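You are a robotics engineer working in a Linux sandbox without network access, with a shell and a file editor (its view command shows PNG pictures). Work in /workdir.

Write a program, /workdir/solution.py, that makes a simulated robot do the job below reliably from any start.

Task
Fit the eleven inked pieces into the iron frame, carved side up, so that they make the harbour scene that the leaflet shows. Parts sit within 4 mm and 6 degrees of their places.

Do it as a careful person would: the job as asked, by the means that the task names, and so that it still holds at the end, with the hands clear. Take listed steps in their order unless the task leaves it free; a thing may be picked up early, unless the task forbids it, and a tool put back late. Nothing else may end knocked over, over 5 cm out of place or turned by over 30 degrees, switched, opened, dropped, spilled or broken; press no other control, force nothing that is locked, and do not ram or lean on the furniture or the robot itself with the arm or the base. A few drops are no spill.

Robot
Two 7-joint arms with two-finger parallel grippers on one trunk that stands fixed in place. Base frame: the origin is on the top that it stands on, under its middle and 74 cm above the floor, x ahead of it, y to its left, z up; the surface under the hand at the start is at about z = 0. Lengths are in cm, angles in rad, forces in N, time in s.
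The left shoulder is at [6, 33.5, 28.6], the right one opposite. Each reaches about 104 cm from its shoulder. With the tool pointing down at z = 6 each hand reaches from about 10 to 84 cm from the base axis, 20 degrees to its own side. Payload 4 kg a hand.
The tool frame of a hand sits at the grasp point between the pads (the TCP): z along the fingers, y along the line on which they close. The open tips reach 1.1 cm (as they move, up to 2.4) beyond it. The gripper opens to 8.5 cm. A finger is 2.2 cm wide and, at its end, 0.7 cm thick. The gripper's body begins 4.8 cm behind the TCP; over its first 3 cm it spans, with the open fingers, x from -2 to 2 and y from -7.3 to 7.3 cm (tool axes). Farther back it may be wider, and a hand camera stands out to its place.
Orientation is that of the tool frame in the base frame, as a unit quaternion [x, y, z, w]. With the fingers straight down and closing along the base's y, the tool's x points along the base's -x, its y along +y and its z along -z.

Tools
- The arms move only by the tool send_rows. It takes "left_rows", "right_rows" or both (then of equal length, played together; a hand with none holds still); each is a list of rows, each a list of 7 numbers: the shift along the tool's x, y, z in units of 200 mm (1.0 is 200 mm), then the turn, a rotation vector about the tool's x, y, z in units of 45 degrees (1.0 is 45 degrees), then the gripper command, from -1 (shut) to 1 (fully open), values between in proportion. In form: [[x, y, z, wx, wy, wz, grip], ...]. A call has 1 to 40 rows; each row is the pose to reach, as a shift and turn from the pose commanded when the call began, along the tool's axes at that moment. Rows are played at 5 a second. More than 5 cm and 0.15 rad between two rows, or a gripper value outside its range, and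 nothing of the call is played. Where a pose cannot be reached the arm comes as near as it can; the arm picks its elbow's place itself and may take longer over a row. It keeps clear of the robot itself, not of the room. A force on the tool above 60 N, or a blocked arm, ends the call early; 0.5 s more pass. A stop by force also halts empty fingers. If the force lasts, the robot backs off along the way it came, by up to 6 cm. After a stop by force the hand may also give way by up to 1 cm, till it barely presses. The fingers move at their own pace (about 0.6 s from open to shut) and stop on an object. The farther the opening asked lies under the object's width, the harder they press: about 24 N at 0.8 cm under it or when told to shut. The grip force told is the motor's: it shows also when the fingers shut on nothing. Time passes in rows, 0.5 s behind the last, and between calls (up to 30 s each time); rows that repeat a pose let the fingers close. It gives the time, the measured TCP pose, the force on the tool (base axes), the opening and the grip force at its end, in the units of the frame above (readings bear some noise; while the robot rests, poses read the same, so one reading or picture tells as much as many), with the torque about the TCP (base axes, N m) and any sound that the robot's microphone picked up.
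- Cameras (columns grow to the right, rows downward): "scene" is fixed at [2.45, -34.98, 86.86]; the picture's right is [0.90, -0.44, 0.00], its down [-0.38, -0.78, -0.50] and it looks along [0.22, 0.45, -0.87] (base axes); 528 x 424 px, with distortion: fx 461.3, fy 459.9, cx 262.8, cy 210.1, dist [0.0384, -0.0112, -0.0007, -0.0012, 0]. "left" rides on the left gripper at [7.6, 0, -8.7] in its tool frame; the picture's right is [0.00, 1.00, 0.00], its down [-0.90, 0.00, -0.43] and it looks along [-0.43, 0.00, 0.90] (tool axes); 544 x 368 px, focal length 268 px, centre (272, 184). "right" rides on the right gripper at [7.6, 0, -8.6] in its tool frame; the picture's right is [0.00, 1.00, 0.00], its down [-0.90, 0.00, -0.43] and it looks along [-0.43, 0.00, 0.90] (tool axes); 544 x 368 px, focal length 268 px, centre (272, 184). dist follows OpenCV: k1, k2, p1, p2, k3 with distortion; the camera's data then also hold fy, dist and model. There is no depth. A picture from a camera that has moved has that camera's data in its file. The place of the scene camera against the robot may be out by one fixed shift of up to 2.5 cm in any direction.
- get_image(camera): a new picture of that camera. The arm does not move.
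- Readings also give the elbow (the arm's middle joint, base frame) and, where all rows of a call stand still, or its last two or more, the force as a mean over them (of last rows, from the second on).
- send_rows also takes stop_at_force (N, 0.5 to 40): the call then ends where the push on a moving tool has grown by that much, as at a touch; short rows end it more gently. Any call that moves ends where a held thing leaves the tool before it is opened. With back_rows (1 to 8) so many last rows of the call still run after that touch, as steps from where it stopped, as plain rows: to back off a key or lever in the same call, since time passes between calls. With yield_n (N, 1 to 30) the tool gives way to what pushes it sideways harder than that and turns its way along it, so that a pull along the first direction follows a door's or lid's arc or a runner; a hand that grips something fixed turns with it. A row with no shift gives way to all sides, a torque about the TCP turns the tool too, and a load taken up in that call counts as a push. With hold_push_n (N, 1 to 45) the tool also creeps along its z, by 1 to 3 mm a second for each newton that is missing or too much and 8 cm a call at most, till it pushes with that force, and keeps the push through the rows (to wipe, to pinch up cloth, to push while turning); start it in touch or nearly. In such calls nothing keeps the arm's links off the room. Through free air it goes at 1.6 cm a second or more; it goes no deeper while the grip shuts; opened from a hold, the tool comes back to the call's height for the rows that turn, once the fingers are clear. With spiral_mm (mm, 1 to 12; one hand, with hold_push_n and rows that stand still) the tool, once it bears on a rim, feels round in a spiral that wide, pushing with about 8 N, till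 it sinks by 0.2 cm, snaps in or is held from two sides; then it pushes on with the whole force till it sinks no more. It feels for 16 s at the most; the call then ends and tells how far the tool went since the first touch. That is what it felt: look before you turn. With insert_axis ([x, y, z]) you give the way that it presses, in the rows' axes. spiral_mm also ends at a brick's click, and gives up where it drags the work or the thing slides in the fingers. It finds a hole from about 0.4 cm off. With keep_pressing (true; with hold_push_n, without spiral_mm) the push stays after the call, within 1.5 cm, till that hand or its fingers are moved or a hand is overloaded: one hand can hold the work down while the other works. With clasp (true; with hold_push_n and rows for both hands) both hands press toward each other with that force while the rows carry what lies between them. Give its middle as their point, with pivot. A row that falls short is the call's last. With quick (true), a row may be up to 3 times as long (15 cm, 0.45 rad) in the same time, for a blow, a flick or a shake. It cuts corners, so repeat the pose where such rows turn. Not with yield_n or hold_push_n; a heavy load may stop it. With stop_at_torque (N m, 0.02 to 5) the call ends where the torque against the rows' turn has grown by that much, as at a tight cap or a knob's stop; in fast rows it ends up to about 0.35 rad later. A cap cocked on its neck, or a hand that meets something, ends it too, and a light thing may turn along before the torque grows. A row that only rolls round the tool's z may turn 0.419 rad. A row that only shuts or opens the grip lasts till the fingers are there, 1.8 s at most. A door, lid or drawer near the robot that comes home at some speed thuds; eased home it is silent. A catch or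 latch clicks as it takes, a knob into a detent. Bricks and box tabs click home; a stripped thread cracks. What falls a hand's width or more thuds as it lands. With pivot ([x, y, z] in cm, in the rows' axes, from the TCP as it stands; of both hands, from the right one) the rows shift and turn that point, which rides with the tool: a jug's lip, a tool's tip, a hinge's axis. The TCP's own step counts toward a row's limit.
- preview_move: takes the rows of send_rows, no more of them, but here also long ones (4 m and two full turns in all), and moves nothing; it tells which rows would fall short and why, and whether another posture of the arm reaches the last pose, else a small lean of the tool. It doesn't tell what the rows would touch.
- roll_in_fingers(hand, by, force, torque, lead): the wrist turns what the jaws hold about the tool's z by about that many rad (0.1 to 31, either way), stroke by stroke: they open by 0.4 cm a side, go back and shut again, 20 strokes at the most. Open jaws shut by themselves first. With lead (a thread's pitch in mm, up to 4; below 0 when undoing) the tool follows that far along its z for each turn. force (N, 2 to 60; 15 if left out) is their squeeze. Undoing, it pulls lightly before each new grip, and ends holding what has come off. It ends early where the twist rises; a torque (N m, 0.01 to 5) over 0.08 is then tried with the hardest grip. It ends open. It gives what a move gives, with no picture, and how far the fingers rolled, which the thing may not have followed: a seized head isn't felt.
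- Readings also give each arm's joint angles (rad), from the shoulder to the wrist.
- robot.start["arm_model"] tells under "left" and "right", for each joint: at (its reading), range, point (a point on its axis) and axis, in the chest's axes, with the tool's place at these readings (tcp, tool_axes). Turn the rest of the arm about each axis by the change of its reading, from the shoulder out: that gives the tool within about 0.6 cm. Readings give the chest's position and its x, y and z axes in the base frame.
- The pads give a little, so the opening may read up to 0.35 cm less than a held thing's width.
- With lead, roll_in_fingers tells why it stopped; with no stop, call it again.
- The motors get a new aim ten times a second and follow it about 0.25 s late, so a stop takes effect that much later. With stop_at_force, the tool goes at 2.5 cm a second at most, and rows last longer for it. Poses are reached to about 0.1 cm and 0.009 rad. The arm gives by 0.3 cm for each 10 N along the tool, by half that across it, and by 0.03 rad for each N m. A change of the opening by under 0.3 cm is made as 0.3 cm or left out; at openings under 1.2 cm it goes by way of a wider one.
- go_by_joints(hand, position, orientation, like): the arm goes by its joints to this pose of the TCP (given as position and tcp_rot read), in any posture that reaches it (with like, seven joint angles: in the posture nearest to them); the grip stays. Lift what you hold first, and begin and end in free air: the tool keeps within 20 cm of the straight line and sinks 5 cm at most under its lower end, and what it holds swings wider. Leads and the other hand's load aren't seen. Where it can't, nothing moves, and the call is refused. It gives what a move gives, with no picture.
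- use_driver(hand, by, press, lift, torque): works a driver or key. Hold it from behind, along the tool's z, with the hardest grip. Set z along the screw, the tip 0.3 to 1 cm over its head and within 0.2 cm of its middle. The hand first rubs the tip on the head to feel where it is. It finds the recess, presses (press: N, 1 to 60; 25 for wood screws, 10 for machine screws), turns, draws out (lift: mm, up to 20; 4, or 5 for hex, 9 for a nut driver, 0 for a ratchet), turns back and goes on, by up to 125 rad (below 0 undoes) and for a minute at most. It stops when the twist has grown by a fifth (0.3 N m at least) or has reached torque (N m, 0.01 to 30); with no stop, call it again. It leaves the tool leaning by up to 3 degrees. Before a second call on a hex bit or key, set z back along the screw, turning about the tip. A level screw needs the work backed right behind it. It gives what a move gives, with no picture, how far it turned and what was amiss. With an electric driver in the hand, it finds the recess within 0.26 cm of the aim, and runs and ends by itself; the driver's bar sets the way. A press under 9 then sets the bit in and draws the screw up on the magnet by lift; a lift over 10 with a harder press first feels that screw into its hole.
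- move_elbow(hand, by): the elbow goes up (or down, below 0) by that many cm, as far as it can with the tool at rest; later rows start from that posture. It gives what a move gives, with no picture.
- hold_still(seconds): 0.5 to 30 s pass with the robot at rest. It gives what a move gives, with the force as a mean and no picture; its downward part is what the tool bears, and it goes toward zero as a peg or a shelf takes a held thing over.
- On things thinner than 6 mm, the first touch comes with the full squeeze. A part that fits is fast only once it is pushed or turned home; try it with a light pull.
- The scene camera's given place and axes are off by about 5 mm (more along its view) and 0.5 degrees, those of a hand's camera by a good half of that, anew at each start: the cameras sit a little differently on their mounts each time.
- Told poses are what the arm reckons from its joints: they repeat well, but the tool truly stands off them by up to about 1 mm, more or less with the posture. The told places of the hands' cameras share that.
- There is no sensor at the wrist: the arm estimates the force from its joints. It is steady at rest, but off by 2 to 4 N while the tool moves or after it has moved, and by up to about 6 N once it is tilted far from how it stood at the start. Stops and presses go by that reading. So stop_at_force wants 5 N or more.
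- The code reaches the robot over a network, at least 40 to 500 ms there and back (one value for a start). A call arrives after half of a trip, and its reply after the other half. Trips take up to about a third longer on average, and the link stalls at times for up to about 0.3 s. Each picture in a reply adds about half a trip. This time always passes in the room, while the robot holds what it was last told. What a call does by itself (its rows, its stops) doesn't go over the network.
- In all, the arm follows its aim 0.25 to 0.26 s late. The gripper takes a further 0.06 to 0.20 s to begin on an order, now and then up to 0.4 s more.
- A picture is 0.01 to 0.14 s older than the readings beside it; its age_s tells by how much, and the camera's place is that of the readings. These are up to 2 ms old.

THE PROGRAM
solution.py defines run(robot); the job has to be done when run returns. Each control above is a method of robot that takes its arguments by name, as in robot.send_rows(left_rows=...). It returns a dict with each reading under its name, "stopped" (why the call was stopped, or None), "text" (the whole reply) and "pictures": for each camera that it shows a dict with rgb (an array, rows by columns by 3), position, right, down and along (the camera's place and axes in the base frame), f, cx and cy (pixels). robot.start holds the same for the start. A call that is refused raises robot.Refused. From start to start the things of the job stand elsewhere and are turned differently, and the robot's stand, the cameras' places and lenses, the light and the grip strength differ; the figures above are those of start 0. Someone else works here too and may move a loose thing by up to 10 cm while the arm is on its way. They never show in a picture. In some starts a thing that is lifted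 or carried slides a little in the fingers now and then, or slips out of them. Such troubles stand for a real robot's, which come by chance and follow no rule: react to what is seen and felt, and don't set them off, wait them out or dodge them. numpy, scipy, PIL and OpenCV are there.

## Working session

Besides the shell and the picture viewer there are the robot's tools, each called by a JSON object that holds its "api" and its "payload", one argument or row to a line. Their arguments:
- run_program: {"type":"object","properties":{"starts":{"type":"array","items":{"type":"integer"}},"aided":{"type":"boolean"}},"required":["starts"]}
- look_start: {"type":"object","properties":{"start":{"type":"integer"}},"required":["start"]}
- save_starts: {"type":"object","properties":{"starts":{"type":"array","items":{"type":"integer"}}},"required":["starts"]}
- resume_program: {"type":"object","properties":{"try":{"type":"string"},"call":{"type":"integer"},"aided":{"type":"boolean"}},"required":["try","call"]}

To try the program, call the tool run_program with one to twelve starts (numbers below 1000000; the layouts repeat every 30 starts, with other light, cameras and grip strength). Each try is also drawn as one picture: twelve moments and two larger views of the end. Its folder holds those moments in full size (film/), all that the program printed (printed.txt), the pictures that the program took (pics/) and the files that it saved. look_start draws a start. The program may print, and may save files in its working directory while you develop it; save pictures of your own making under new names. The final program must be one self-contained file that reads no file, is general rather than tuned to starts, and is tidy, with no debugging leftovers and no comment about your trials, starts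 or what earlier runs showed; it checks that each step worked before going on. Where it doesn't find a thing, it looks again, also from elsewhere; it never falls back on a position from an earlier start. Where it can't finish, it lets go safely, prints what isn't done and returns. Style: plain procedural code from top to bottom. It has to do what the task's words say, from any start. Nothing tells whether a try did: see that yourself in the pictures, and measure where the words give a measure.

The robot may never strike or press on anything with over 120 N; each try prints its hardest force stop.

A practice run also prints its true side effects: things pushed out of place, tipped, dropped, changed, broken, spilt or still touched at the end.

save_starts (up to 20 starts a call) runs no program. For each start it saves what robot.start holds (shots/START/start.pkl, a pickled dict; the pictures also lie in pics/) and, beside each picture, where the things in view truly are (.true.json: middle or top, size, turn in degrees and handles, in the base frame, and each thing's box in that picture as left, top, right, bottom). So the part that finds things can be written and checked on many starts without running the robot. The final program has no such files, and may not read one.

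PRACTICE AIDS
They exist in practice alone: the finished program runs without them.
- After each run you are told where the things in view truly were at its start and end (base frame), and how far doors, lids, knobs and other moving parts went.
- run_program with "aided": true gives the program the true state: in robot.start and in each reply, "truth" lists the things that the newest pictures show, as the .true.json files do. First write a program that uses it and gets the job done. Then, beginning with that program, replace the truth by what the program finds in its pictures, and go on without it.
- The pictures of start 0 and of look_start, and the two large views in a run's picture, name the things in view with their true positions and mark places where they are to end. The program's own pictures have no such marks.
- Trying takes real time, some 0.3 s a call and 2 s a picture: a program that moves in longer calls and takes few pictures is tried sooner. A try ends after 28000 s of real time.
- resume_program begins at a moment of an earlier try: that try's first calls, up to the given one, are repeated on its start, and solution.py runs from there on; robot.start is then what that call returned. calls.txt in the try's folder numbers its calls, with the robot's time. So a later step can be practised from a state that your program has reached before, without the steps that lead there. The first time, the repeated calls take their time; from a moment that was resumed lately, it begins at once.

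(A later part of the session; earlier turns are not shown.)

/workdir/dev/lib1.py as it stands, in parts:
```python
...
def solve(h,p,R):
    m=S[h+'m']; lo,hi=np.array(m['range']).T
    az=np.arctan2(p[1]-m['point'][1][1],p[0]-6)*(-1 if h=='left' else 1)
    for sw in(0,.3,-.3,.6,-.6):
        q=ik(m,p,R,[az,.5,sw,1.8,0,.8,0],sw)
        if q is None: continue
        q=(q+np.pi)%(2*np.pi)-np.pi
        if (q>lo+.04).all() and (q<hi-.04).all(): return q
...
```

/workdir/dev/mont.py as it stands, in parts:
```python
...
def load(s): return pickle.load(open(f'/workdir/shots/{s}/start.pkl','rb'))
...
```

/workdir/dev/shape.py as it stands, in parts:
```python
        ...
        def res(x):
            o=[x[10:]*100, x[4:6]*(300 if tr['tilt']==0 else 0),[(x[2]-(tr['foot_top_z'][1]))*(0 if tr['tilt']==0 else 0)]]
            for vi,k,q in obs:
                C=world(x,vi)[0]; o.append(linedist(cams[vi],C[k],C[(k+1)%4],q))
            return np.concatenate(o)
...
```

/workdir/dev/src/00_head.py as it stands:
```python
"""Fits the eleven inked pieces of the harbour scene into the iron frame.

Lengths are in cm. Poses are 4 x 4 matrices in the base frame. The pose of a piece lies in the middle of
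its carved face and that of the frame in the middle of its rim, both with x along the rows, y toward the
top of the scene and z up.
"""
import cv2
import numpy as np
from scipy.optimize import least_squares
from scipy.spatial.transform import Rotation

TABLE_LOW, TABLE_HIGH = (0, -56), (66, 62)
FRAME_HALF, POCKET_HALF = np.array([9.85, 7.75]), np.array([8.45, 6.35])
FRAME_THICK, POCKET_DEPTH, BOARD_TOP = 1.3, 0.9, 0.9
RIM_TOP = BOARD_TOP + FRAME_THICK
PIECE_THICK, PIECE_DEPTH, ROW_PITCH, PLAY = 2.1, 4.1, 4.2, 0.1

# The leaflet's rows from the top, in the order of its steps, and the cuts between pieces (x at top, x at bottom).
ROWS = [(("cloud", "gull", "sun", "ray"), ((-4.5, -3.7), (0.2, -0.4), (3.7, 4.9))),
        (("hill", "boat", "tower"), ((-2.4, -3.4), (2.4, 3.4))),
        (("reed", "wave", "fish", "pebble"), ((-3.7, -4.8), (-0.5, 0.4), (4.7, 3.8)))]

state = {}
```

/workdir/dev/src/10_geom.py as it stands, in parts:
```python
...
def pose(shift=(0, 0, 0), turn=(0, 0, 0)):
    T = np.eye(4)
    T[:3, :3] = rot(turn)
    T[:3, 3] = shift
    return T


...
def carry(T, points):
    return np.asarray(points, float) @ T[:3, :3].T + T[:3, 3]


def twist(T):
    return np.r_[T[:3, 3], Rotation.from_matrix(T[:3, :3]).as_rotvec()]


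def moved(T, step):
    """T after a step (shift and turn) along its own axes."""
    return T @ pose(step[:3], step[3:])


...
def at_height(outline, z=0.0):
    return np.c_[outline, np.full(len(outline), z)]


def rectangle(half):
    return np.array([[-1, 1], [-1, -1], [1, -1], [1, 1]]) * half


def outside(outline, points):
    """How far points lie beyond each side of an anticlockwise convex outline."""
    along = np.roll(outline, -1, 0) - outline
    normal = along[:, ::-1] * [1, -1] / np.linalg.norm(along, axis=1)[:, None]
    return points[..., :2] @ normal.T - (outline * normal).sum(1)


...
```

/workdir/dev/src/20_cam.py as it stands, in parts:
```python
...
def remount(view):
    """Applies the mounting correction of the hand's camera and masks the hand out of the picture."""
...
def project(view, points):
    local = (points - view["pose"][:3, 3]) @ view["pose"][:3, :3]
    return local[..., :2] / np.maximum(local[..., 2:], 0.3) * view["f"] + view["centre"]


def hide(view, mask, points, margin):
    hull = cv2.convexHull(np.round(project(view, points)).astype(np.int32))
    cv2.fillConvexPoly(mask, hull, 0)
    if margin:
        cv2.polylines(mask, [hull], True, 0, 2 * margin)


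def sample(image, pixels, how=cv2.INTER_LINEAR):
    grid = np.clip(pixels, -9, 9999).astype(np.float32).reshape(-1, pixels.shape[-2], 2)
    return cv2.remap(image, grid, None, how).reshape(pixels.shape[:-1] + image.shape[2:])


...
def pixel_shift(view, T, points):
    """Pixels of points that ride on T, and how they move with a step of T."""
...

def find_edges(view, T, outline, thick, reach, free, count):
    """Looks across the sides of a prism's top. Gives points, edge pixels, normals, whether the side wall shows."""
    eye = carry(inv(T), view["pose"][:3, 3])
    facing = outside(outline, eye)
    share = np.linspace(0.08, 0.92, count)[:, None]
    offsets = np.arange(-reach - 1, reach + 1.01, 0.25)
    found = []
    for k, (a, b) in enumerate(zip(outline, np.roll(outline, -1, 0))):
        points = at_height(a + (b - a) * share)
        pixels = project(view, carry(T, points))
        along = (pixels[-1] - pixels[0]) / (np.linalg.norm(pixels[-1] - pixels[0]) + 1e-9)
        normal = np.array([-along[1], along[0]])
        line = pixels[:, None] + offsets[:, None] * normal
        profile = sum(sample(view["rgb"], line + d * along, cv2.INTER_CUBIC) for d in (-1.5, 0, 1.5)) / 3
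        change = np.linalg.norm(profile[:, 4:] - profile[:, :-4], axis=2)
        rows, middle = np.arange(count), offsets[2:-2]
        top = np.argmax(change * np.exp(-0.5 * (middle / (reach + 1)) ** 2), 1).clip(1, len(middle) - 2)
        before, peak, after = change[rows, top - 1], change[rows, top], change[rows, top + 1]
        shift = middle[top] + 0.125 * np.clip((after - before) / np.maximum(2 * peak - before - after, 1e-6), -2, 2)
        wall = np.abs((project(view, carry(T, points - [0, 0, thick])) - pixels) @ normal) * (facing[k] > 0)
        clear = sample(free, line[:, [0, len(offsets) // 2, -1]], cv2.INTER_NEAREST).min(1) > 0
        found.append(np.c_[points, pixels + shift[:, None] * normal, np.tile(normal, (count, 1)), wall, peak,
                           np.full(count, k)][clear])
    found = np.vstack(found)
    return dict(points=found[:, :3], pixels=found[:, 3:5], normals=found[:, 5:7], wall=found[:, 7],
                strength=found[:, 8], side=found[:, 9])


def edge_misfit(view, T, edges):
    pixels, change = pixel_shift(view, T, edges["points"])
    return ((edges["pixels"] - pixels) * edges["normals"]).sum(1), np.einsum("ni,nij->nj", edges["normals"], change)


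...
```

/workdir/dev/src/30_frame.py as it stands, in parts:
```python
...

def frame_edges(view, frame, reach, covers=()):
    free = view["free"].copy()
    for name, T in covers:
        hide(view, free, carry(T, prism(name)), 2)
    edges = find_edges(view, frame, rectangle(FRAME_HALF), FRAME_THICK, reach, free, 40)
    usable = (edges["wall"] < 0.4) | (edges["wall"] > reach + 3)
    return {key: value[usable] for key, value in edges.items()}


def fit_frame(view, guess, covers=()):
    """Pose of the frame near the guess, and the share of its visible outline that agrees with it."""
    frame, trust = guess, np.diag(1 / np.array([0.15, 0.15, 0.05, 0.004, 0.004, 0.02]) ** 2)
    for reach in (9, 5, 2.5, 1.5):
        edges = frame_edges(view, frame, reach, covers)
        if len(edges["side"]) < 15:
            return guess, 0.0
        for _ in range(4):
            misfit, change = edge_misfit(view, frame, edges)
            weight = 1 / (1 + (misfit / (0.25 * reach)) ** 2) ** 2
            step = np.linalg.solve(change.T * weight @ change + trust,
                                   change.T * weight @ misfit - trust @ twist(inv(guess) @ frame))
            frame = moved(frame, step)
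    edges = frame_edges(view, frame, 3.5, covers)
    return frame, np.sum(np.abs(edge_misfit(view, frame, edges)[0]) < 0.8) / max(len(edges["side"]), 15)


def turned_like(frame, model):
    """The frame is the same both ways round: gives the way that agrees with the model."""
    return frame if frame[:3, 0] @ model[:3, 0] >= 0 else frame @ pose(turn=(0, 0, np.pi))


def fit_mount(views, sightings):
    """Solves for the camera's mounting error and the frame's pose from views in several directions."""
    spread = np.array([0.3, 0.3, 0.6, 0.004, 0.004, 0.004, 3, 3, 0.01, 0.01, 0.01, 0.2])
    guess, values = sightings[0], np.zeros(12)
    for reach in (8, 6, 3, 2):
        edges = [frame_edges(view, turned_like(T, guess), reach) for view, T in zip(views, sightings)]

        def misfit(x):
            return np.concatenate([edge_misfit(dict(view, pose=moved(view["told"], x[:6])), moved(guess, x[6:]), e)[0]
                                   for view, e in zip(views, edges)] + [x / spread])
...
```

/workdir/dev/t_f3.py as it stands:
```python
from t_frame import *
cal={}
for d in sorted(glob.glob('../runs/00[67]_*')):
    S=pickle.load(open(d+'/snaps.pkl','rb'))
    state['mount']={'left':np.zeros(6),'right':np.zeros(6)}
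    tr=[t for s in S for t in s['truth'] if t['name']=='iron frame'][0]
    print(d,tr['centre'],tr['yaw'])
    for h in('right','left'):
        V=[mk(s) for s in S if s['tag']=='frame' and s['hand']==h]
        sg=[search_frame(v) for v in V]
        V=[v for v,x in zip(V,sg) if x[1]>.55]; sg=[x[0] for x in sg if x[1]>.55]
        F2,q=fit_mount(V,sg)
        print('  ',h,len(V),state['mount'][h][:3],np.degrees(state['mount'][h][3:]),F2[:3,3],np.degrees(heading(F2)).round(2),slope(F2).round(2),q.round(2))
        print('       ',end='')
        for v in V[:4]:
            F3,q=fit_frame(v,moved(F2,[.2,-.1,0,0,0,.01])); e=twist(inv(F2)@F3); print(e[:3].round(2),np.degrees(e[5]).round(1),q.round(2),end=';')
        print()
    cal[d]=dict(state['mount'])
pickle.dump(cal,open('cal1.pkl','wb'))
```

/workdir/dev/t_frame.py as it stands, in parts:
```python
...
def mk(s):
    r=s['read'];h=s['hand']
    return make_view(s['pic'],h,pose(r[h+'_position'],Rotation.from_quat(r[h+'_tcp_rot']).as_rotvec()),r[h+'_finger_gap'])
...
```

View /workdir/dev/a.png

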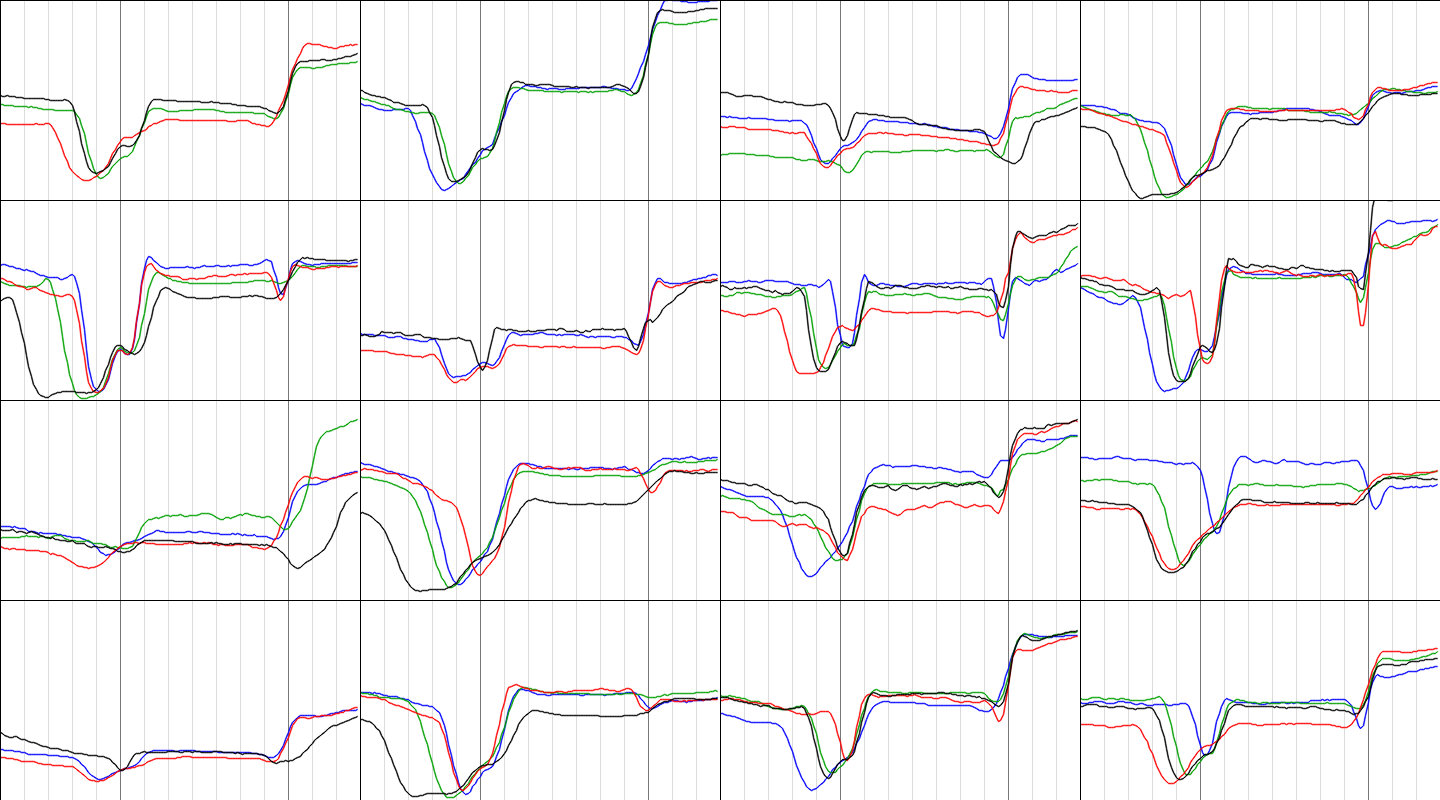

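```bash
cd /workdir/dev; python - <<'E'
s=open('src/20_cam.py').read()
s=s.replace('def find_edges(view, T, outline, thick, reach, free, count):','def find_edges(view, T, outline, thick, reach, free, count, rising=False):')
s=s.replace('''        change = np.linalg.norm(profile[:, 4:] - profile[:, :-4], axis=2)
''','''        change = profile[:, 4:] - profile[:, :-4]
        change = change.mean(2) if rising else np.linalg.norm(change, axis=2)
''')
s=s.replace('''    found = np.vstack(found)
    return dict(points=found[:, :3], pixels=found[:, 3:5], normals=found[:, 5:7], wall=found[:, 7],
                strength=found[:, 8], side=found[:, 9])
''','''    return np.vstack(found)
''')
s=s.replace('''        found.append(np.c_[points, pixels + shift[:, None] * normal, np.tile(normal, (count, 1)), wall, peak,
                           np.full(count, k)][clear])''','''        found.append(np.c_[points, pixels + shift[:, None] * normal, np.tile(normal, (count, 1)), wall, peak][clear])''')
s=s.replace('''"""Looks across the sides of a prism's top. Gives points, edge pixels, normals, whether the side wall shows."""''','''"""Looks across the sides of a prism's top. A row holds: point, edge pixel, normal, wall in view, contrast."""''')
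s=s.replace('''    pixels, change = pixel_shift(view, T, edges["points"])
    return ((edges["pixels"] - pixels) * edges["normals"]).sum(1), np.einsum("ni,nij->nj", edges["normals"], change)
''','''    """How many pixels the edges lie off the outline at T, and what a step of T takes away from that."""
    pixels, change = pixel_shift(view, T, edges[:, :3])
    return ((edges[:, 3:5] - pixels) * edges[:, 5:7]).sum(1), np.einsum("ni,nij->nj", edges[:, 5:7], change)


def robust_step(misfit, change, scale, offset, spread):
    """A Gauss-Newton step that discounts misfits beyond the scale and keeps the offset within its spread."""
    weighted = change.T / (1 + (misfit / scale) ** 2) ** 2
    trust = 1 / np.square(spread)
    return np.linalg.solve(weighted @ change + np.diag(trust), weighted @ misfit - trust * offset)
''')
open('src/20_cam.py','w').write(s)
s=open('src/00_head.py').read()
s=s.replace('from scipy.optimize import least_squares\n','')
s=s.replace('FRAME_HALF, POCKET_HALF = np.array([9.85, 7.75]), np.array([8.45, 6.35])','FRAME_HALF, CHAMFER_HALF, POCKET_HALF = np.array([[9.85, 7.75], [8.63, 6.53], [8.45, 6.35]])')
open('src/00_head.py','w').write(s)
s=open('src/30_frame.py').read()
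a=s.index('def frame_edges')
s=s[:a]+'''def frame_edges(view, frame, reach, covers=()):
    free = view["free"].copy()
    for name, T in covers:
        hide(view, free, carry(T, prism(name)), 2)
    edges = np.vstack([find_edges(view, frame, rectangle(half), thick, reach, free, 40, rising=True)
                       for half, thick in ((FRAME_HALF, FRAME_THICK), (CHAMFER_HALF, 0))])
    return edges[(edges[:, 7] < 0.4) & (edges[:, 8] > 1.5)]


def fit_frame(view, guess, covers=()):
    """Pose of the frame near the guess, and the share of its visible outline that agrees with it."""
    frame = guess
    for reach in (5, 3, 1.5):
        edges = frame_edges(view, frame, reach, covers)
        for _ in range(4):
            frame = moved(frame, robust_step(*edge_misfit(view, frame, edges), 0.5 * reach, twist(inv(guess) @ frame),
                                             [0.15, 0.15, 0.02, 0.002, 0.002, 0.01]))
    edges = frame_edges(view, frame, 4, covers)
    return frame, np.sum(np.abs(edge_misfit(view, frame, edges)[0]) < 0.9) / max(len(edges), 20)


def turned_like(frame, model):
    """The frame is the same both ways round: gives the way that agrees with the model."""
    return frame if frame[:3, 0] @ model[:3, 0] >= 0 else frame @ pose(turn=(0, 0, np.pi))


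def fit_mount(views, sightings):
    """Solves for the camera's mounting error and the frame's pose from views in several directions."""
    hand, guess, frame = views[0]["hand"], sightings[0], sightings[0]
    for reach in (7, 5, 3, 2):
        edges = [frame_edges(view, turned_like(T, guess), reach) for view, T in zip(views, sightings)]
        for scale in (4, 2, 1, 0.5, 0.4):
            misfits, changes = [], []
            for view, found in zip(views, edges):
                misfit, by_frame = edge_misfit(view, frame, found)
                from_eye = np.c_[carry(inv(view["pose"]) @ frame, found[:, :3]), found[:, 3:]]
                misfits.append(misfit)
                changes.append(np.c_[-edge_misfit(view, view["pose"], from_eye)[1], by_frame])
            step = robust_step(np.concatenate(misfits), np.vstack(changes), scale * reach,
                               np.r_[state["mount"][hand], twist(inv(guess) @ frame)],
                               [0.3, 0.3, 0.6, 0.003, 0.003, 0.003, 3, 3, 0.001, 0.01, 0.01, 0.2])
            state["mount"][hand] = state["mount"][hand] + step[:6]
            frame = moved(frame, step[6:])
            for view in views:
                remount(view)
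        sightings = [frame] * len(views)
    return frame, np.mean(np.abs(np.concatenate(misfits)) < 0.6)
'''
open('src/30_frame.py','w').write(s)
E
python t_f3.py
```

```text
../runs/006_start0 [35.0, 9.0, 1.6] -90.0
   right 6 [-0.084 -0.113 -0.974] [-0.022 -0.2   -0.148] [35.047  8.995  2.2  ] -89.96 0.16 0.9
       [-0.01 -0.02  0.02] -0.0 0.86;[-0.01  0.01 -0.02] -0.0 0.93;[-0.01  0.01  0.  ] 0.0 1.0;[ 0.01  0.01 -0.  ] 0.0 0.95;
   left 9 [ 0.076  0.339 -0.643] [0.161 0.011 0.229] [35.072  9.033  2.2  ] -89.98 0.1 0.78
       [ 0.01 -0.02  0.  ] -0.0 0.79;[ 0.01  0.05 -0.01] -0.0 0.83;[ 0.06  0.01 -0.01] 0.0 0.95;[-0.04 -0.01 -0.01] 0.1 1.0;
../runs/007_start13 [25.0, -1.0, 1.6] -90.0
   right 4 [-0.234 -0.208  0.275] [-0.152  0.006  0.143] [24.995 -0.96   2.2  ] -90.09 0.06 0.92
       [-0.01  0.   -0.  ] 0.0 0.73;[-0.    0.01 -0.01] 0.0 0.97;[ 0.    0.   -0.02] 0.0 0.98;[ 0.01 -0.02  0.02] -0.0 1.0;
   left 4 [ 0.1   -0.207 -0.312] [-0.02   0.036 -0.156] [24.926 -1.038  2.2  ] -89.75 0.07 0.88
       [ 0.   -0.   -0.01] -0.0 0.99;[ 0.    0.02 -0.01] -0.0 1.0;[ 0.    0.   -0.02] 0.0 0.79;[-0.01 -0.05  0.02] -0.0 1.0;
../runs/007_start19 [30.0, 9.0, 1.6] -90.0
   right 4 [-0.122 -0.079 -0.182] [-0.299 -0.037 -0.244] [30.045  9.051  2.2  ] -90.08 0.11 0.92
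       [-0.    0.01 -0.01] 0.0 0.8;[-0.    0.   -0.01] 0.0 0.96;[ 0.01  0.   -0.02] -0.0 1.0;[-0.01 -0.03  0.02] -0.0 1.0;
   left 4 [ 0.153  0.029 -0.277] [-0.173  0.013 -0.124] [30.008  8.932  2.2  ] -90.04 0.15 0.9
       [ 0.    0.01 -0.02] 0.0 1.0;[ 0.01 -0.    0.  ] -0.0 0.99;[-0.01  0.   -0.02] 0.0 0.82;[ 0.   -0.    0.02] 0.1 1.0;
../runs/007_start26 [23.7, 5.6, 1.6] -24.0
   right 4 [ 0.072 -0.113  0.583] [-0.088  0.136  0.15 ] [23.622  5.619  2.2  ] -23.98 0.35 0.89
       [-0.01  0.01 -0.01] -0.0 0.77;[ 0.   -0.01 -0.01] 0.0 0.98;[0.02 0.01 0.  ] 0.0 0.89;[-0.01 -0.01  0.01] 0.0 0.76;
   left 4 [-0.173  0.014 -0.309] [-0.268  0.163  0.382] [23.673  5.61   2.2  ] -24.22 0.42 0.75
       [ 0.01  0.01 -0.  ] 0.1 0.83;[ 0.01 -0.01 -0.01] 0.0 0.84;[-0.01  0.   -0.01] 0.1 0.78;[-0.04 -0.02 -0.  ] 0.1 0.77;
../runs/007_start3 [24.5, 15.7, 1.6] 1.0
   right 4 [-0.359 -0.305  0.1  ] [-0.014  0.002  0.116] [24.501 15.722  2.2  ] -179.7 0.27 0.95
       [ 0. -0.  0.] 0.0 0.87;[-0.01  0.01 -0.01] 0.0 0.94;[-0. -0. -0.] 0.0 0.98;[0.01 0.   0.01] 0.0 0.97;
   left 4 [0.116 0.13  0.246] [-0.032  0.066  0.116] [24.563 15.834  2.2  ] -179.27 0.27 0.89
       [-0.01  0.01 -0.01] -0.0 0.98;[ 0.02  0.   -0.01] 0.0 0.92;[-0.01 -0.01 -0.01] -0.0 0.89;[0.06 0.   0.  ] 0.0 0.99;
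../runs/007_start5 [29.6, 8.8, 1.6] -90.0
   right 4 [ 0.053 -0.233 -0.399] [-0.243 -0.078 -0.053] [29.65   8.753  2.2  ] -90.24 0.06 0.87
       [ 0.    0.   -0.01] 0.1 0.79;[-0.    0.02 -0.01] 0.0 0.93;[ 0.   -0.   -0.01] -0.0 0.96;[-0.   -0.03  0.01] -0.0 1.0;
   left 4 [ 0.166  0.24  -0.634] [-0.205 -0.138  0.237] [29.504  8.691  2.2  ] -90.41 0.03 0.93
       [-0.    0.01 -0.  ] 0.0 0.99;[ 0.01  0.01 -0.  ] -0.0 0.99;[-0.01 -0.01 -0.02] 0.0 0.81;[ 0.01 -0.02  0.01] 0.1 0.99;
../runs/007_start7 [26.9, 6.0, 1.6] -4.0
   right 4 [0.052 0.067 0.37 ] [-0.133  0.101  0.112] [26.858  5.985  2.2  ] -3.86 0.36 0.93
       [-0.01  0.    0.01] -0.0 0.85;[ 0.   -0.01 -0.01] 0.0 0.93;[0.   0.   0.01] 0.0 0.95;[ 0.01 -0.   -0.01] 0.0 1.0;
   left 4 [-0.048 -0.11  -0.161] [-0.14  -0.003 -0.19 ] [26.893  6.006  2.2  ] -3.76 0.36 0.9
       [ 0.01 -0.01  0.  ] 0.0 0.97;[ 0.   -0.   -0.01] 0.0 0.91;[ 0.02  0.   -0.01] -0.0 0.81;[-0.02  0.    0.  ] 0.0 0.97;
```

```bash
cd /workdir/dev
cat > src/25_model.py <<'E'


# ---------------------------------------------------------------- the pieces

def cut_pieces():
    """Outline of each piece about its own middle, and where that middle belongs in the frame."""
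    outlines, homes = {}, {}
    end = POCKET_HALF[0] - PLAY / 2
    for row, (names, cuts) in enumerate(ROWS):
        cuts = np.array([(-end, -end), *cuts, (end, end)])
        for name, left, right in zip(names, cuts, cuts[1:]):
            sides = []
            for (top, bottom), inward in ((left, 1), (right, -1)):
                slant = (top - bottom) / ROW_PITCH
                middle = (top + bottom) / 2 + inward * PLAY / 2 * np.hypot(1, slant)
                sides.append(middle + np.array([1, -1]) * slant * PIECE_DEPTH / 2)
            x = np.r_[sides[0], sides[1][::-1]]
            homes[name] = np.array([(x.min() + x.max()) / 2, (1 - row) * ROW_PITCH])
            outlines[name] = np.c_[x - homes[name][0], np.array([1, -1, -1, 1]) * PIECE_DEPTH / 2]
    return outlines, homes


OUTLINE, HOME = cut_pieces()


def prism(name):
    return np.vstack([at_height(OUTLINE[name]), at_height(OUTLINE[name], -PIECE_THICK)])
E
cat > rect.py <<'E'
from t_frame import *
cal=pickle.load(open('cal1.pkl','rb'))
out={n:[] for n in OUTLINE}
G=np.stack(np.meshgrid(np.arange(-150,150)*.025+.0125,-np.arange(-100,100)*.025-.0125,[0.]),-1)[:,:,0]
for d in cal:
    S=pickle.load(open(d+'/snaps.pkl','rb')); state['mount']=cal[d]
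    for s in S:
        n=s['tag']
        if n not in OUTLINE: continue
        tr=[t for t in s['truth'] if t['name']==n+' piece']
        if not tr: continue
        tr=tr[0]; v=mk(s)
        tl=np.radians(tr['tilt'])
        best=None
        for t0 in ([(0,0,0)] if tl==0 else [(tl*np.cos(k),tl*np.sin(k),0) for k in np.arange(8)*np.pi/4]):
            T0=moved(pose(tr['centre'],t0)@pose(turn=(0,0,np.radians(tr['yaw']))),[0,0,1.05,0,0,0]); T=T0
            if tl==0: T0[2,3]=tr['foot_top_z'][1]
            vv=v if n in('reed','pebble') else dict(v,rgb=v['rgb']-.7*v['rgb'].mean(2,keepdims=True))
            for reach in(6,3,2):
                e=find_edges(vv,T,OUTLINE[n],2.1,reach,v['free'],30); e=e[e[:,7]<(.5 if n in('reed','pebble') else 99)]
                for _ in range(4): T=moved(T,robust_step(*edge_misfit(v,T,e),.5*reach,twist(inv(T0)@T),[.3,.3,.02 if tl==0 else .2]+[.003 if tl==0 else .1]*2+[.1]))
            m=edge_misfit(v,T,e)[0]; q=np.mean(abs(m)<.7)
            if best is None or q>best[0]: best=(q,T)
        q,T=best; px=project(v,carry(T,G))
        ok=sample(v['free'],px,0)>0
        out[n].append(dict(d=d,q=q,T=T,view=v,tilt=tr['tilt'],tr=tr,im=sample(v['rgb'],px,cv2.INTER_CUBIC),ok=ok,dist=np.linalg.norm(v['pose'][:3,3]-T[:3,3])))
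tiles=[]
for n,L in out.items():
    print(n,[(round(x['q'],2),round(x['dist'])) for x in L])
    L2=[x for x in L if x['q']>=min(.85,max(y['q'] for y in L)-.05)]
    im=np.median([x['im'] for x in L2],0); im=im/np.percentile(im[60:140,110:190],99)*240
    tiles.append(cv2.resize(im,None,fx=1.5,fy=1.5))
tiles.insert(7,tiles[0]*0)
cv2.imwrite('a.png',np.vstack([np.hstack(tiles[i:i+4]) for i in(0,4,8)])[:,:,::-1].clip(0,255).astype('uint8'))
pickle.dump(out,open('rect.pkl','wb'))
print({n:(HOME[n].round(2),np.ptp(OUTLINE[n][:,0]).round(2),out[n][0]['tr']['size']) for n in HOME})
E
python rect.py
```

```text
cloud [(np.float64(0.99), 14), (np.float64(0.98), 14), (np.float64(0.94), 14), (np.float64(1.0), 14)]
gull [(np.float64(0.9), 15), (np.float64(0.93), 15), (np.float64(0.9), 15), (np.float64(0.97), 15)]
sun [(np.float64(1.0), 14), (np.float64(0.98), 14), (np.float64(0.97), 14), (np.float64(0.99), 14)]
ray [(np.float64(0.99), 14), (np.float64(0.98), 14), (np.float64(0.98), 14), (np.float64(0.95), 14)]
hill [(np.float64(0.65), 14), (np.float64(0.9), 14), (np.float64(0.77), 14), (np.float64(0.73), 14), (np.float64(0.72), 15)]
boat [(np.float64(0.92), 14), (np.float64(0.85), 14), (np.float64(0.91), 14), (np.float64(0.92), 14), (np.float64(0.88), 17), (np.float64(0.96), 17), (np.float64(0.82), 17), (np.float64(0.91), 18), (np.float64(0.89), 17), (np.float64(0.93), 17), (np.float64(0.9), 17), (np.float64(0.85), 17), (np.float64(0.98), 18), (np.float64(0.95), 18), (np.float64(0.89), 17), (np.float64(0.92), 17)]
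tower [(np.float64(0.61), 14), (np.float64(0.81), 14), (np.float64(0.82), 14), (np.float64(0.58), 14)]
reed [(np.float64(0.77), 14), (np.float64(0.89), 14), (np.float64(0.73), 14), (np.float64(0.7), 14), (np.float64(0.78), 15), (np.float64(0.72), 15), (np.float64(0.57), 15), (np.float64(0.77), 15), (np.float64(0.93), 14), (np.float64(0.89), 14), (np.float64(0.92), 15), (np.float64(0.7), 15), (np.float64(0.79), 15), (np.float64(0.98), 15), (np.float64(0.88), 17), (np.float64(0.81), 15)]
wave [(np.float64(0.94), 14), (np.float64(0.72), 15), (np.float64(0.98), 14), (np.float64(0.97), 14), (np.float64(0.76), 16), (np.float64(0.95), 15), (np.float64(0.78), 16), (np.float64(0.82), 16), (np.float64(0.88), 15), (np.float64(0.98), 15), (np.float64(0.93), 15), (np.float64(0.91), 15), (np.float64(0.87), 16), (np.float64(0.86), 16), (np.float64(0.91), 15), (np.float64(0.98), 15)]
fish [(np.float64(0.92), 15), (np.float64(0.96), 18), (np.float64(0.99), 20), (np.float64(0.94), 17), (np.float64(0.99), 15), (np.float64(0.9), 15), (np.float64(1.0), 15), (np.float64(0.98), 15), (np.float64(0.92), 16), (np.float64(0.82), 16), (np.float64(0.91), 15), (np.float64(0.81), 15)]
pebble [(np.float64(0.92), 14), (np.float64(0.99), 14), (np.float64(0.92), 14), (np.float64(0.98), 14)]
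{'cloud': (array([-6.06,  4.2 ]), np.float64(4.59), [4.6, 4.1, 2.1]), 'gull': (array([-2.15,  4.2 ]), np.float64(4.58), [4.6, 4.1, 2.1]), 'sun': (array([2.25, 4.2 ]), np.float64(5.18), [5.2, 4.1, 2.1]), 'ray': (array([6.06, 4.2 ]), np.float64(4.58), [4.6, 4.1, 2.1]), 'hill': (array([-5.41,  0.  ]), np.float64(5.89), [5.9, 4.1, 2.1]), 'boat': (array([0., 0.]), np.float64(6.67), [6.7, 4.1, 2.1]), 'tower': (array([5.41, 0.  ]), np.float64(5.89), [5.9, 4.1, 2.1]), 'reed': (array([-6.06, -4.2 ]), np.float64(4.59), [4.6, 4.1, 2.1]), 'wave': (array([-2.2, -4.2]), np.float64(5.07), [5.1, 4.1, 2.1]), 'fish': (array([ 2.1, -4.2]), np.float64(5.08), [5.1, 4.1, 2.1]), 'pebble': (array([ 6.11, -4.2 ]), np.float64(4.49), [4.5, 4.1, 2.1])}
```

View /workdir/dev/a.png

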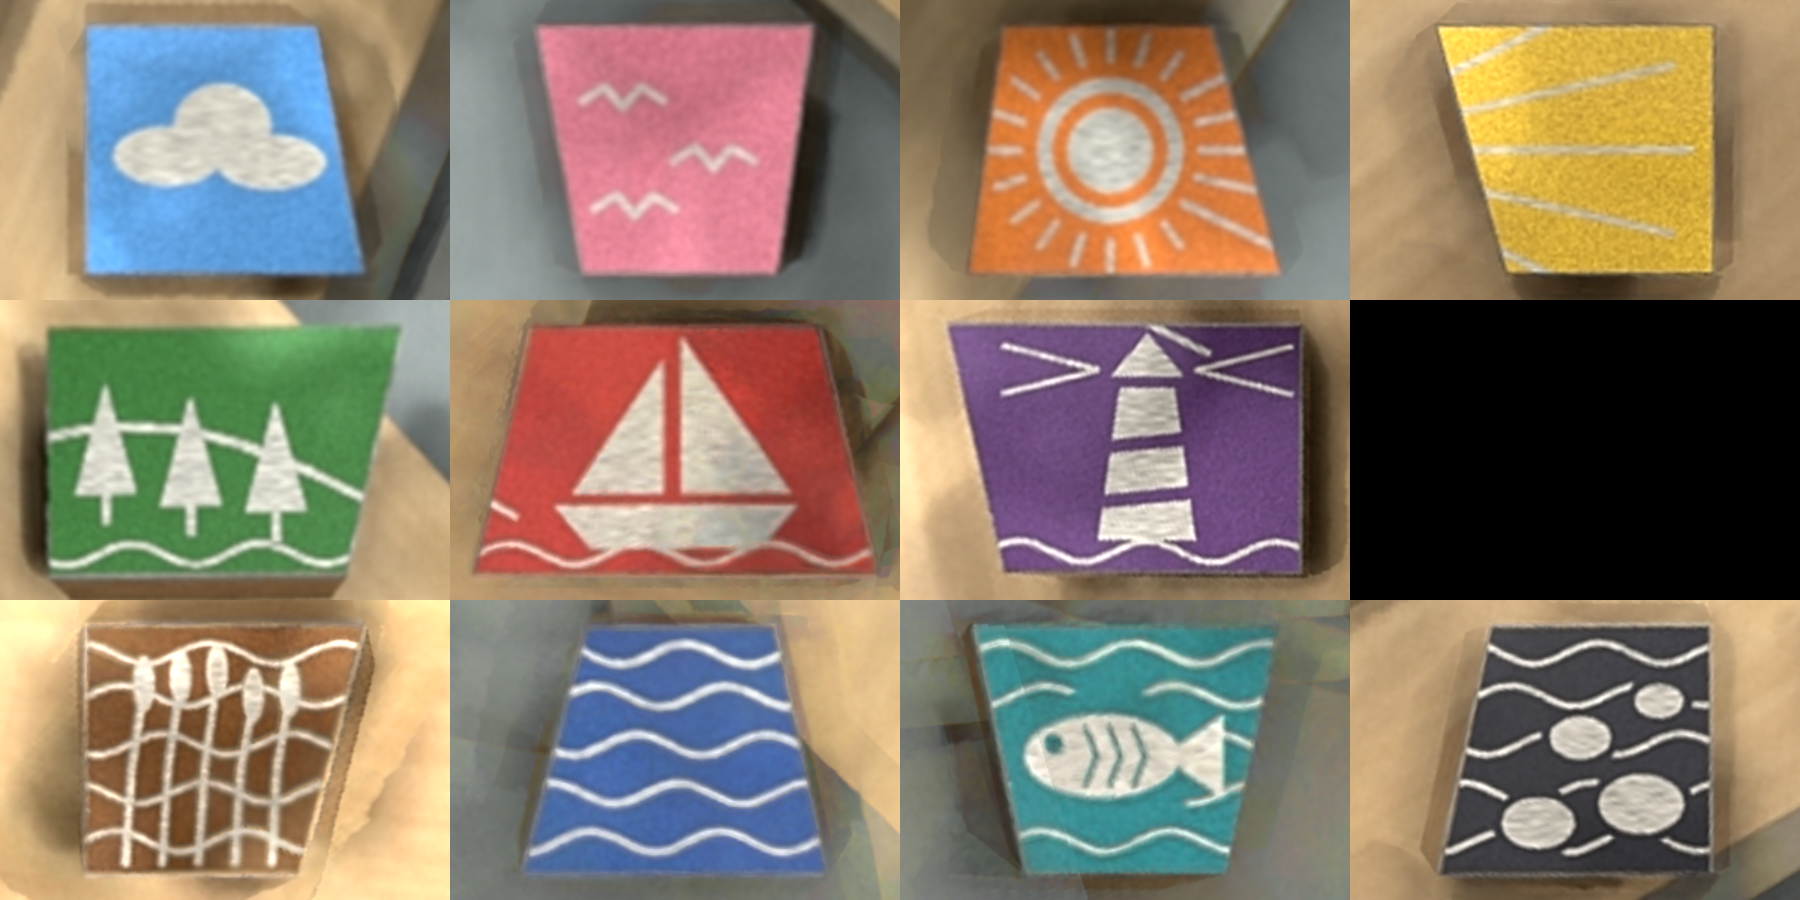

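```bash
cd /workdir/dev; cat > draw0.py <<'E'
from t_frame import *
C={'cloud':(225,150),'gull':(675,150),'sun':(1125,150),'ray':(1575,150),'hill':(225,450),'boat':(675,450),'tower':(1125,450),'reed':(225,750),'wave':(675,750),'fish':(1125,750),'pebble':(1575,750)}
def P(n,*xy):
    a=np.array(xy,float).reshape(-1,2); return list(((a-C[n])/60*[1,-1]+HOME[n]).ravel())
def O(n,x,y,a,b): return P(n,x,y)+[a/60,b/60]
def W(n,x,y): return P(n,x,y)
D=[]
def add(k,*L):
    for p in L: D.append([k,np.array(p,float)])
add('wave',W('boat',643,554),W('wave',686,654),W('wave',738,697),W('wave',638,745),W('wave',676,793),W('wave',722,841))
peb=[(1658,700,24,18),(1580,737,30,22),(1538,822,36,26),(1641,803,43,30)]
add('ink oval',O('fish',1108,756,115,67),*[O('pebble',x,y,a+11,b+11) for x,y,a,b in peb])
add('oval',*[O('pebble',*p) for p in peb],O('fish',1102,756,79,42),O('cloud',165,156,52,31),O('cloud',223,121,47,37),O('cloud',272,162,54,28),O('sun',1111,150,73,73),
    *[O('reed',x,y,11,28) for x,y in((144,684),(181,678),(218,672),(254,695),(290,689))])
add('ink oval',O('sun',1111,150,58,58),O('fish',1054,744,10,10))
add('oval',O('sun',1111,150,43,43))
add('rays',P('sun',1111,150)+[87/60,120/60])
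z=np.array([580,103,603,87,623,107,644,87,667,103])
add('line',P('gull',*z),P('gull',*(z+[91,60]*5)),P('gull',*(z+[11,109]*5)),
    P('sun',1198,150)+P('ray',1693,150),P('sun',1196,124)+P('ray',1673,66),P('sun',1196,177)+P('ray',1673,235),P('sun',1186,98)+P('ray',1560,21),P('sun',1182,202)+P('tower',1210,354),
    P('hill',45,437,90,430,150,427,215,436,260,451,300,468)+P('boat',519,518),
    P('hill',106,490,106,525),P('hill',191,500,191,537),P('hill',276,505,277,542),
    P('tower',1002,346,1098,370,1002,395),P('tower',1293,346,1197,370,1293,395),
    *[P('reed',a,866,b,c) for a,b,c in((126,143,690),(162,180,685),(199,217,680),(236,253,700),(273,290,695))])
add('patch',P('hill',105,382,74,496,136,496),P('hill',191,396,159,507,222,507),P('hill',275,400,245,512,307,512),
    P('boat',663,359,663,494,571,494),P('boat',681,335,793,494,681,494),P('boat',554,505,797,505,765,547,588,547),
    P('tower',1148,332,1112,376,1184,376),P('tower',1121,387,1175,387,1181,432,1114,439),P('tower',1112,453,1184,447,1188,485,1105,494),P('tower',1103,507,1190,499,1196,541,1098,541),
    P('fish',1170,756,1224,714,1224,797))
add('ink line',*[P('fish',1084+k,725,1096+k,756,1084+k,787) for k in(0,24,48)])
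def render(D,g,sig):
    im=np.zeros((1320,1740),np.uint8)
    px=lambda p: np.round((np.reshape(p,(-1,2))*100+[870,660])*16).astype(np.int32)
    t=np.linspace(0,2*np.pi,60); ring=np.c_[np.cos(t),np.sin(t)]
    for k,p in D:
        v=0 if k.startswith('ink') else 255; k=k.split()[-1]
        if k=='oval': cv2.fillPoly(im,[px(p[:2]+ring*p[2:])],v,cv2.LINE_AA,4)
        elif k=='patch': cv2.fillPoly(im,[px(p)],v,cv2.LINE_AA,4)
        else:
            if k=='wave': x=np.arange(-8.6,8.7,.1); L=[np.c_[x,p[1]+g[0]*np.cos((x-p[0])*2*np.pi/g[1])]]
            elif k=='rays': L=[p[:2]+np.outer(p[2:],[np.cos(a),np.sin(a)]) for a in np.radians(np.arange(54,307,18))]
            else: L=[p]
            cv2.polylines(im,[px(l) for l in L],False,v,11 if v else 7,cv2.LINE_AA,4)
    return cv2.GaussianBlur(im.astype(np.float32)/255,(0,0),sig*100)
if __name__=='__main__':
    out=pickle.load(open('rect.pkl','rb'))
    G=np.stack(np.meshgrid(np.arange(-150,150)*.025+.0125,-np.arange(-100,100)*.025-.0125),-1)
    obs={}
    for n,L in out.items():
        L2=[x for x in L if x['q']>=min(.85,max(y['q'] for y in L)-.05)]
        m=(outside(OUTLINE[n],G).max(2)<-.13)
        ims=[x['im']/x['im'][m].mean() for x in L2]; im=np.median(ims,0); ink=np.median(im[m],0) if n!='reed' else np.percentile(im[m],30,0)
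        obs[n]=(im[...,ink.argmin()].astype(np.float32),m); print(n,(ink/np.percentile(im[m],98,0)).round(2),np.median([np.percentile(x['im'][m],30,0) for x in L2],0).round(0))
    def res(D,g):
        A=render(D,g,.04); o=[]
        for n,(im,m) in obs.items():
            t=sample(A,(G+HOME[n])*100+[870,660])[m]; X=G[m]; B=np.c_[X[:,0]*0+1,X,X**2,X[:,0]*X[:,1]]
            M=np.c_[B,B[:,:3]*t[:,None]]; c=np.linalg.lstsq(M.T@M,M.T@im[m],rcond=None)[0]
            o.append(((im[m]-M@c)/c[6])[::2])
        return np.concatenate(o)
    g=np.array([.185,2.2]); sizes=np.cumsum([0]+[len(p) for k,p in D]); x=np.concatenate([p for k,p in D]+[g]); x0=x.copy()
    un=lambda x:([[k,x[a:b]] for (k,_),a,b in zip(D,sizes,sizes[1:])],x[-2:])
    from scipy.sparse import csc_matrix
    for it in range(3):
        r=res(*un(x)); print(np.sqrt(np.mean(r**2)),flush=True); J=np.zeros((len(x),len(r)),np.float32)
        for i in range(len(x)):
            e=np.zeros(len(x)); e[i]=.02 if i<len(x)-1 else .005; J[i]=(res(*un(x+e))-res(*un(x-e)))/2/e[i]
        x-=np.linalg.solve(J@J.T+np.eye(len(x))*100,J@r+100*(x-x0))
    print(np.sqrt(np.mean(res(*un(x))**2)),x[-2:],abs(x-x0).max())
    pickle.dump(un(x),open('draw.pkl','wb'))
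    A=render(*un(x),.04); tiles=[]
    for n,(im,m) in obs.items():
        t=sample(A,(G+HOME[n])*100+[870,660]); lo,hi=np.percentile(im[m],[15,98]); w=(im-lo)/(hi-lo)
        tiles.append(np.dstack([t,w,w])*m[...,None]*230)
    tiles.insert(7,tiles[0]*0)
    cv2.imwrite('a.png',np.vstack([np.hstack(tiles[i:i+4]) for i in(0,4,8)])[:,:,::-1].clip(0,255).astype('uint8'))
E
time python draw0.py
```

```text
cloud [0.43 0.71 0.92] [ 53.  89. 117.]
gull [0.9  0.68 0.77] [127.  73.  83.]
sun [0.82 0.66 0.39] [115.  71.  38.]
ray [0.86 0.84 0.41] [157. 127.  46.]
hill [0.34 0.58 0.35] [46. 81. 44.]
boat [0.81 0.36 0.35] [126.  55.  46.]
tower [0.45 0.33 0.53] [65. 45. 74.]
reed [0.5  0.37 0.26] [60. 41. 26.]
wave [0.34 0.45 0.67] [47. 63. 93.]
fish [0.28 0.59 0.64] [37. 82. 82.]
pebble [0.27 0.27 0.3 ] [44. 43. 46.]
0.18928633950809712
0.11787957768575287
0.08573599698904616
0.08271856194994327 [0.173 2.132] 0.2174456529983153
real	1m20.674s
user	1m18.485s
sys	0m3.060s
```

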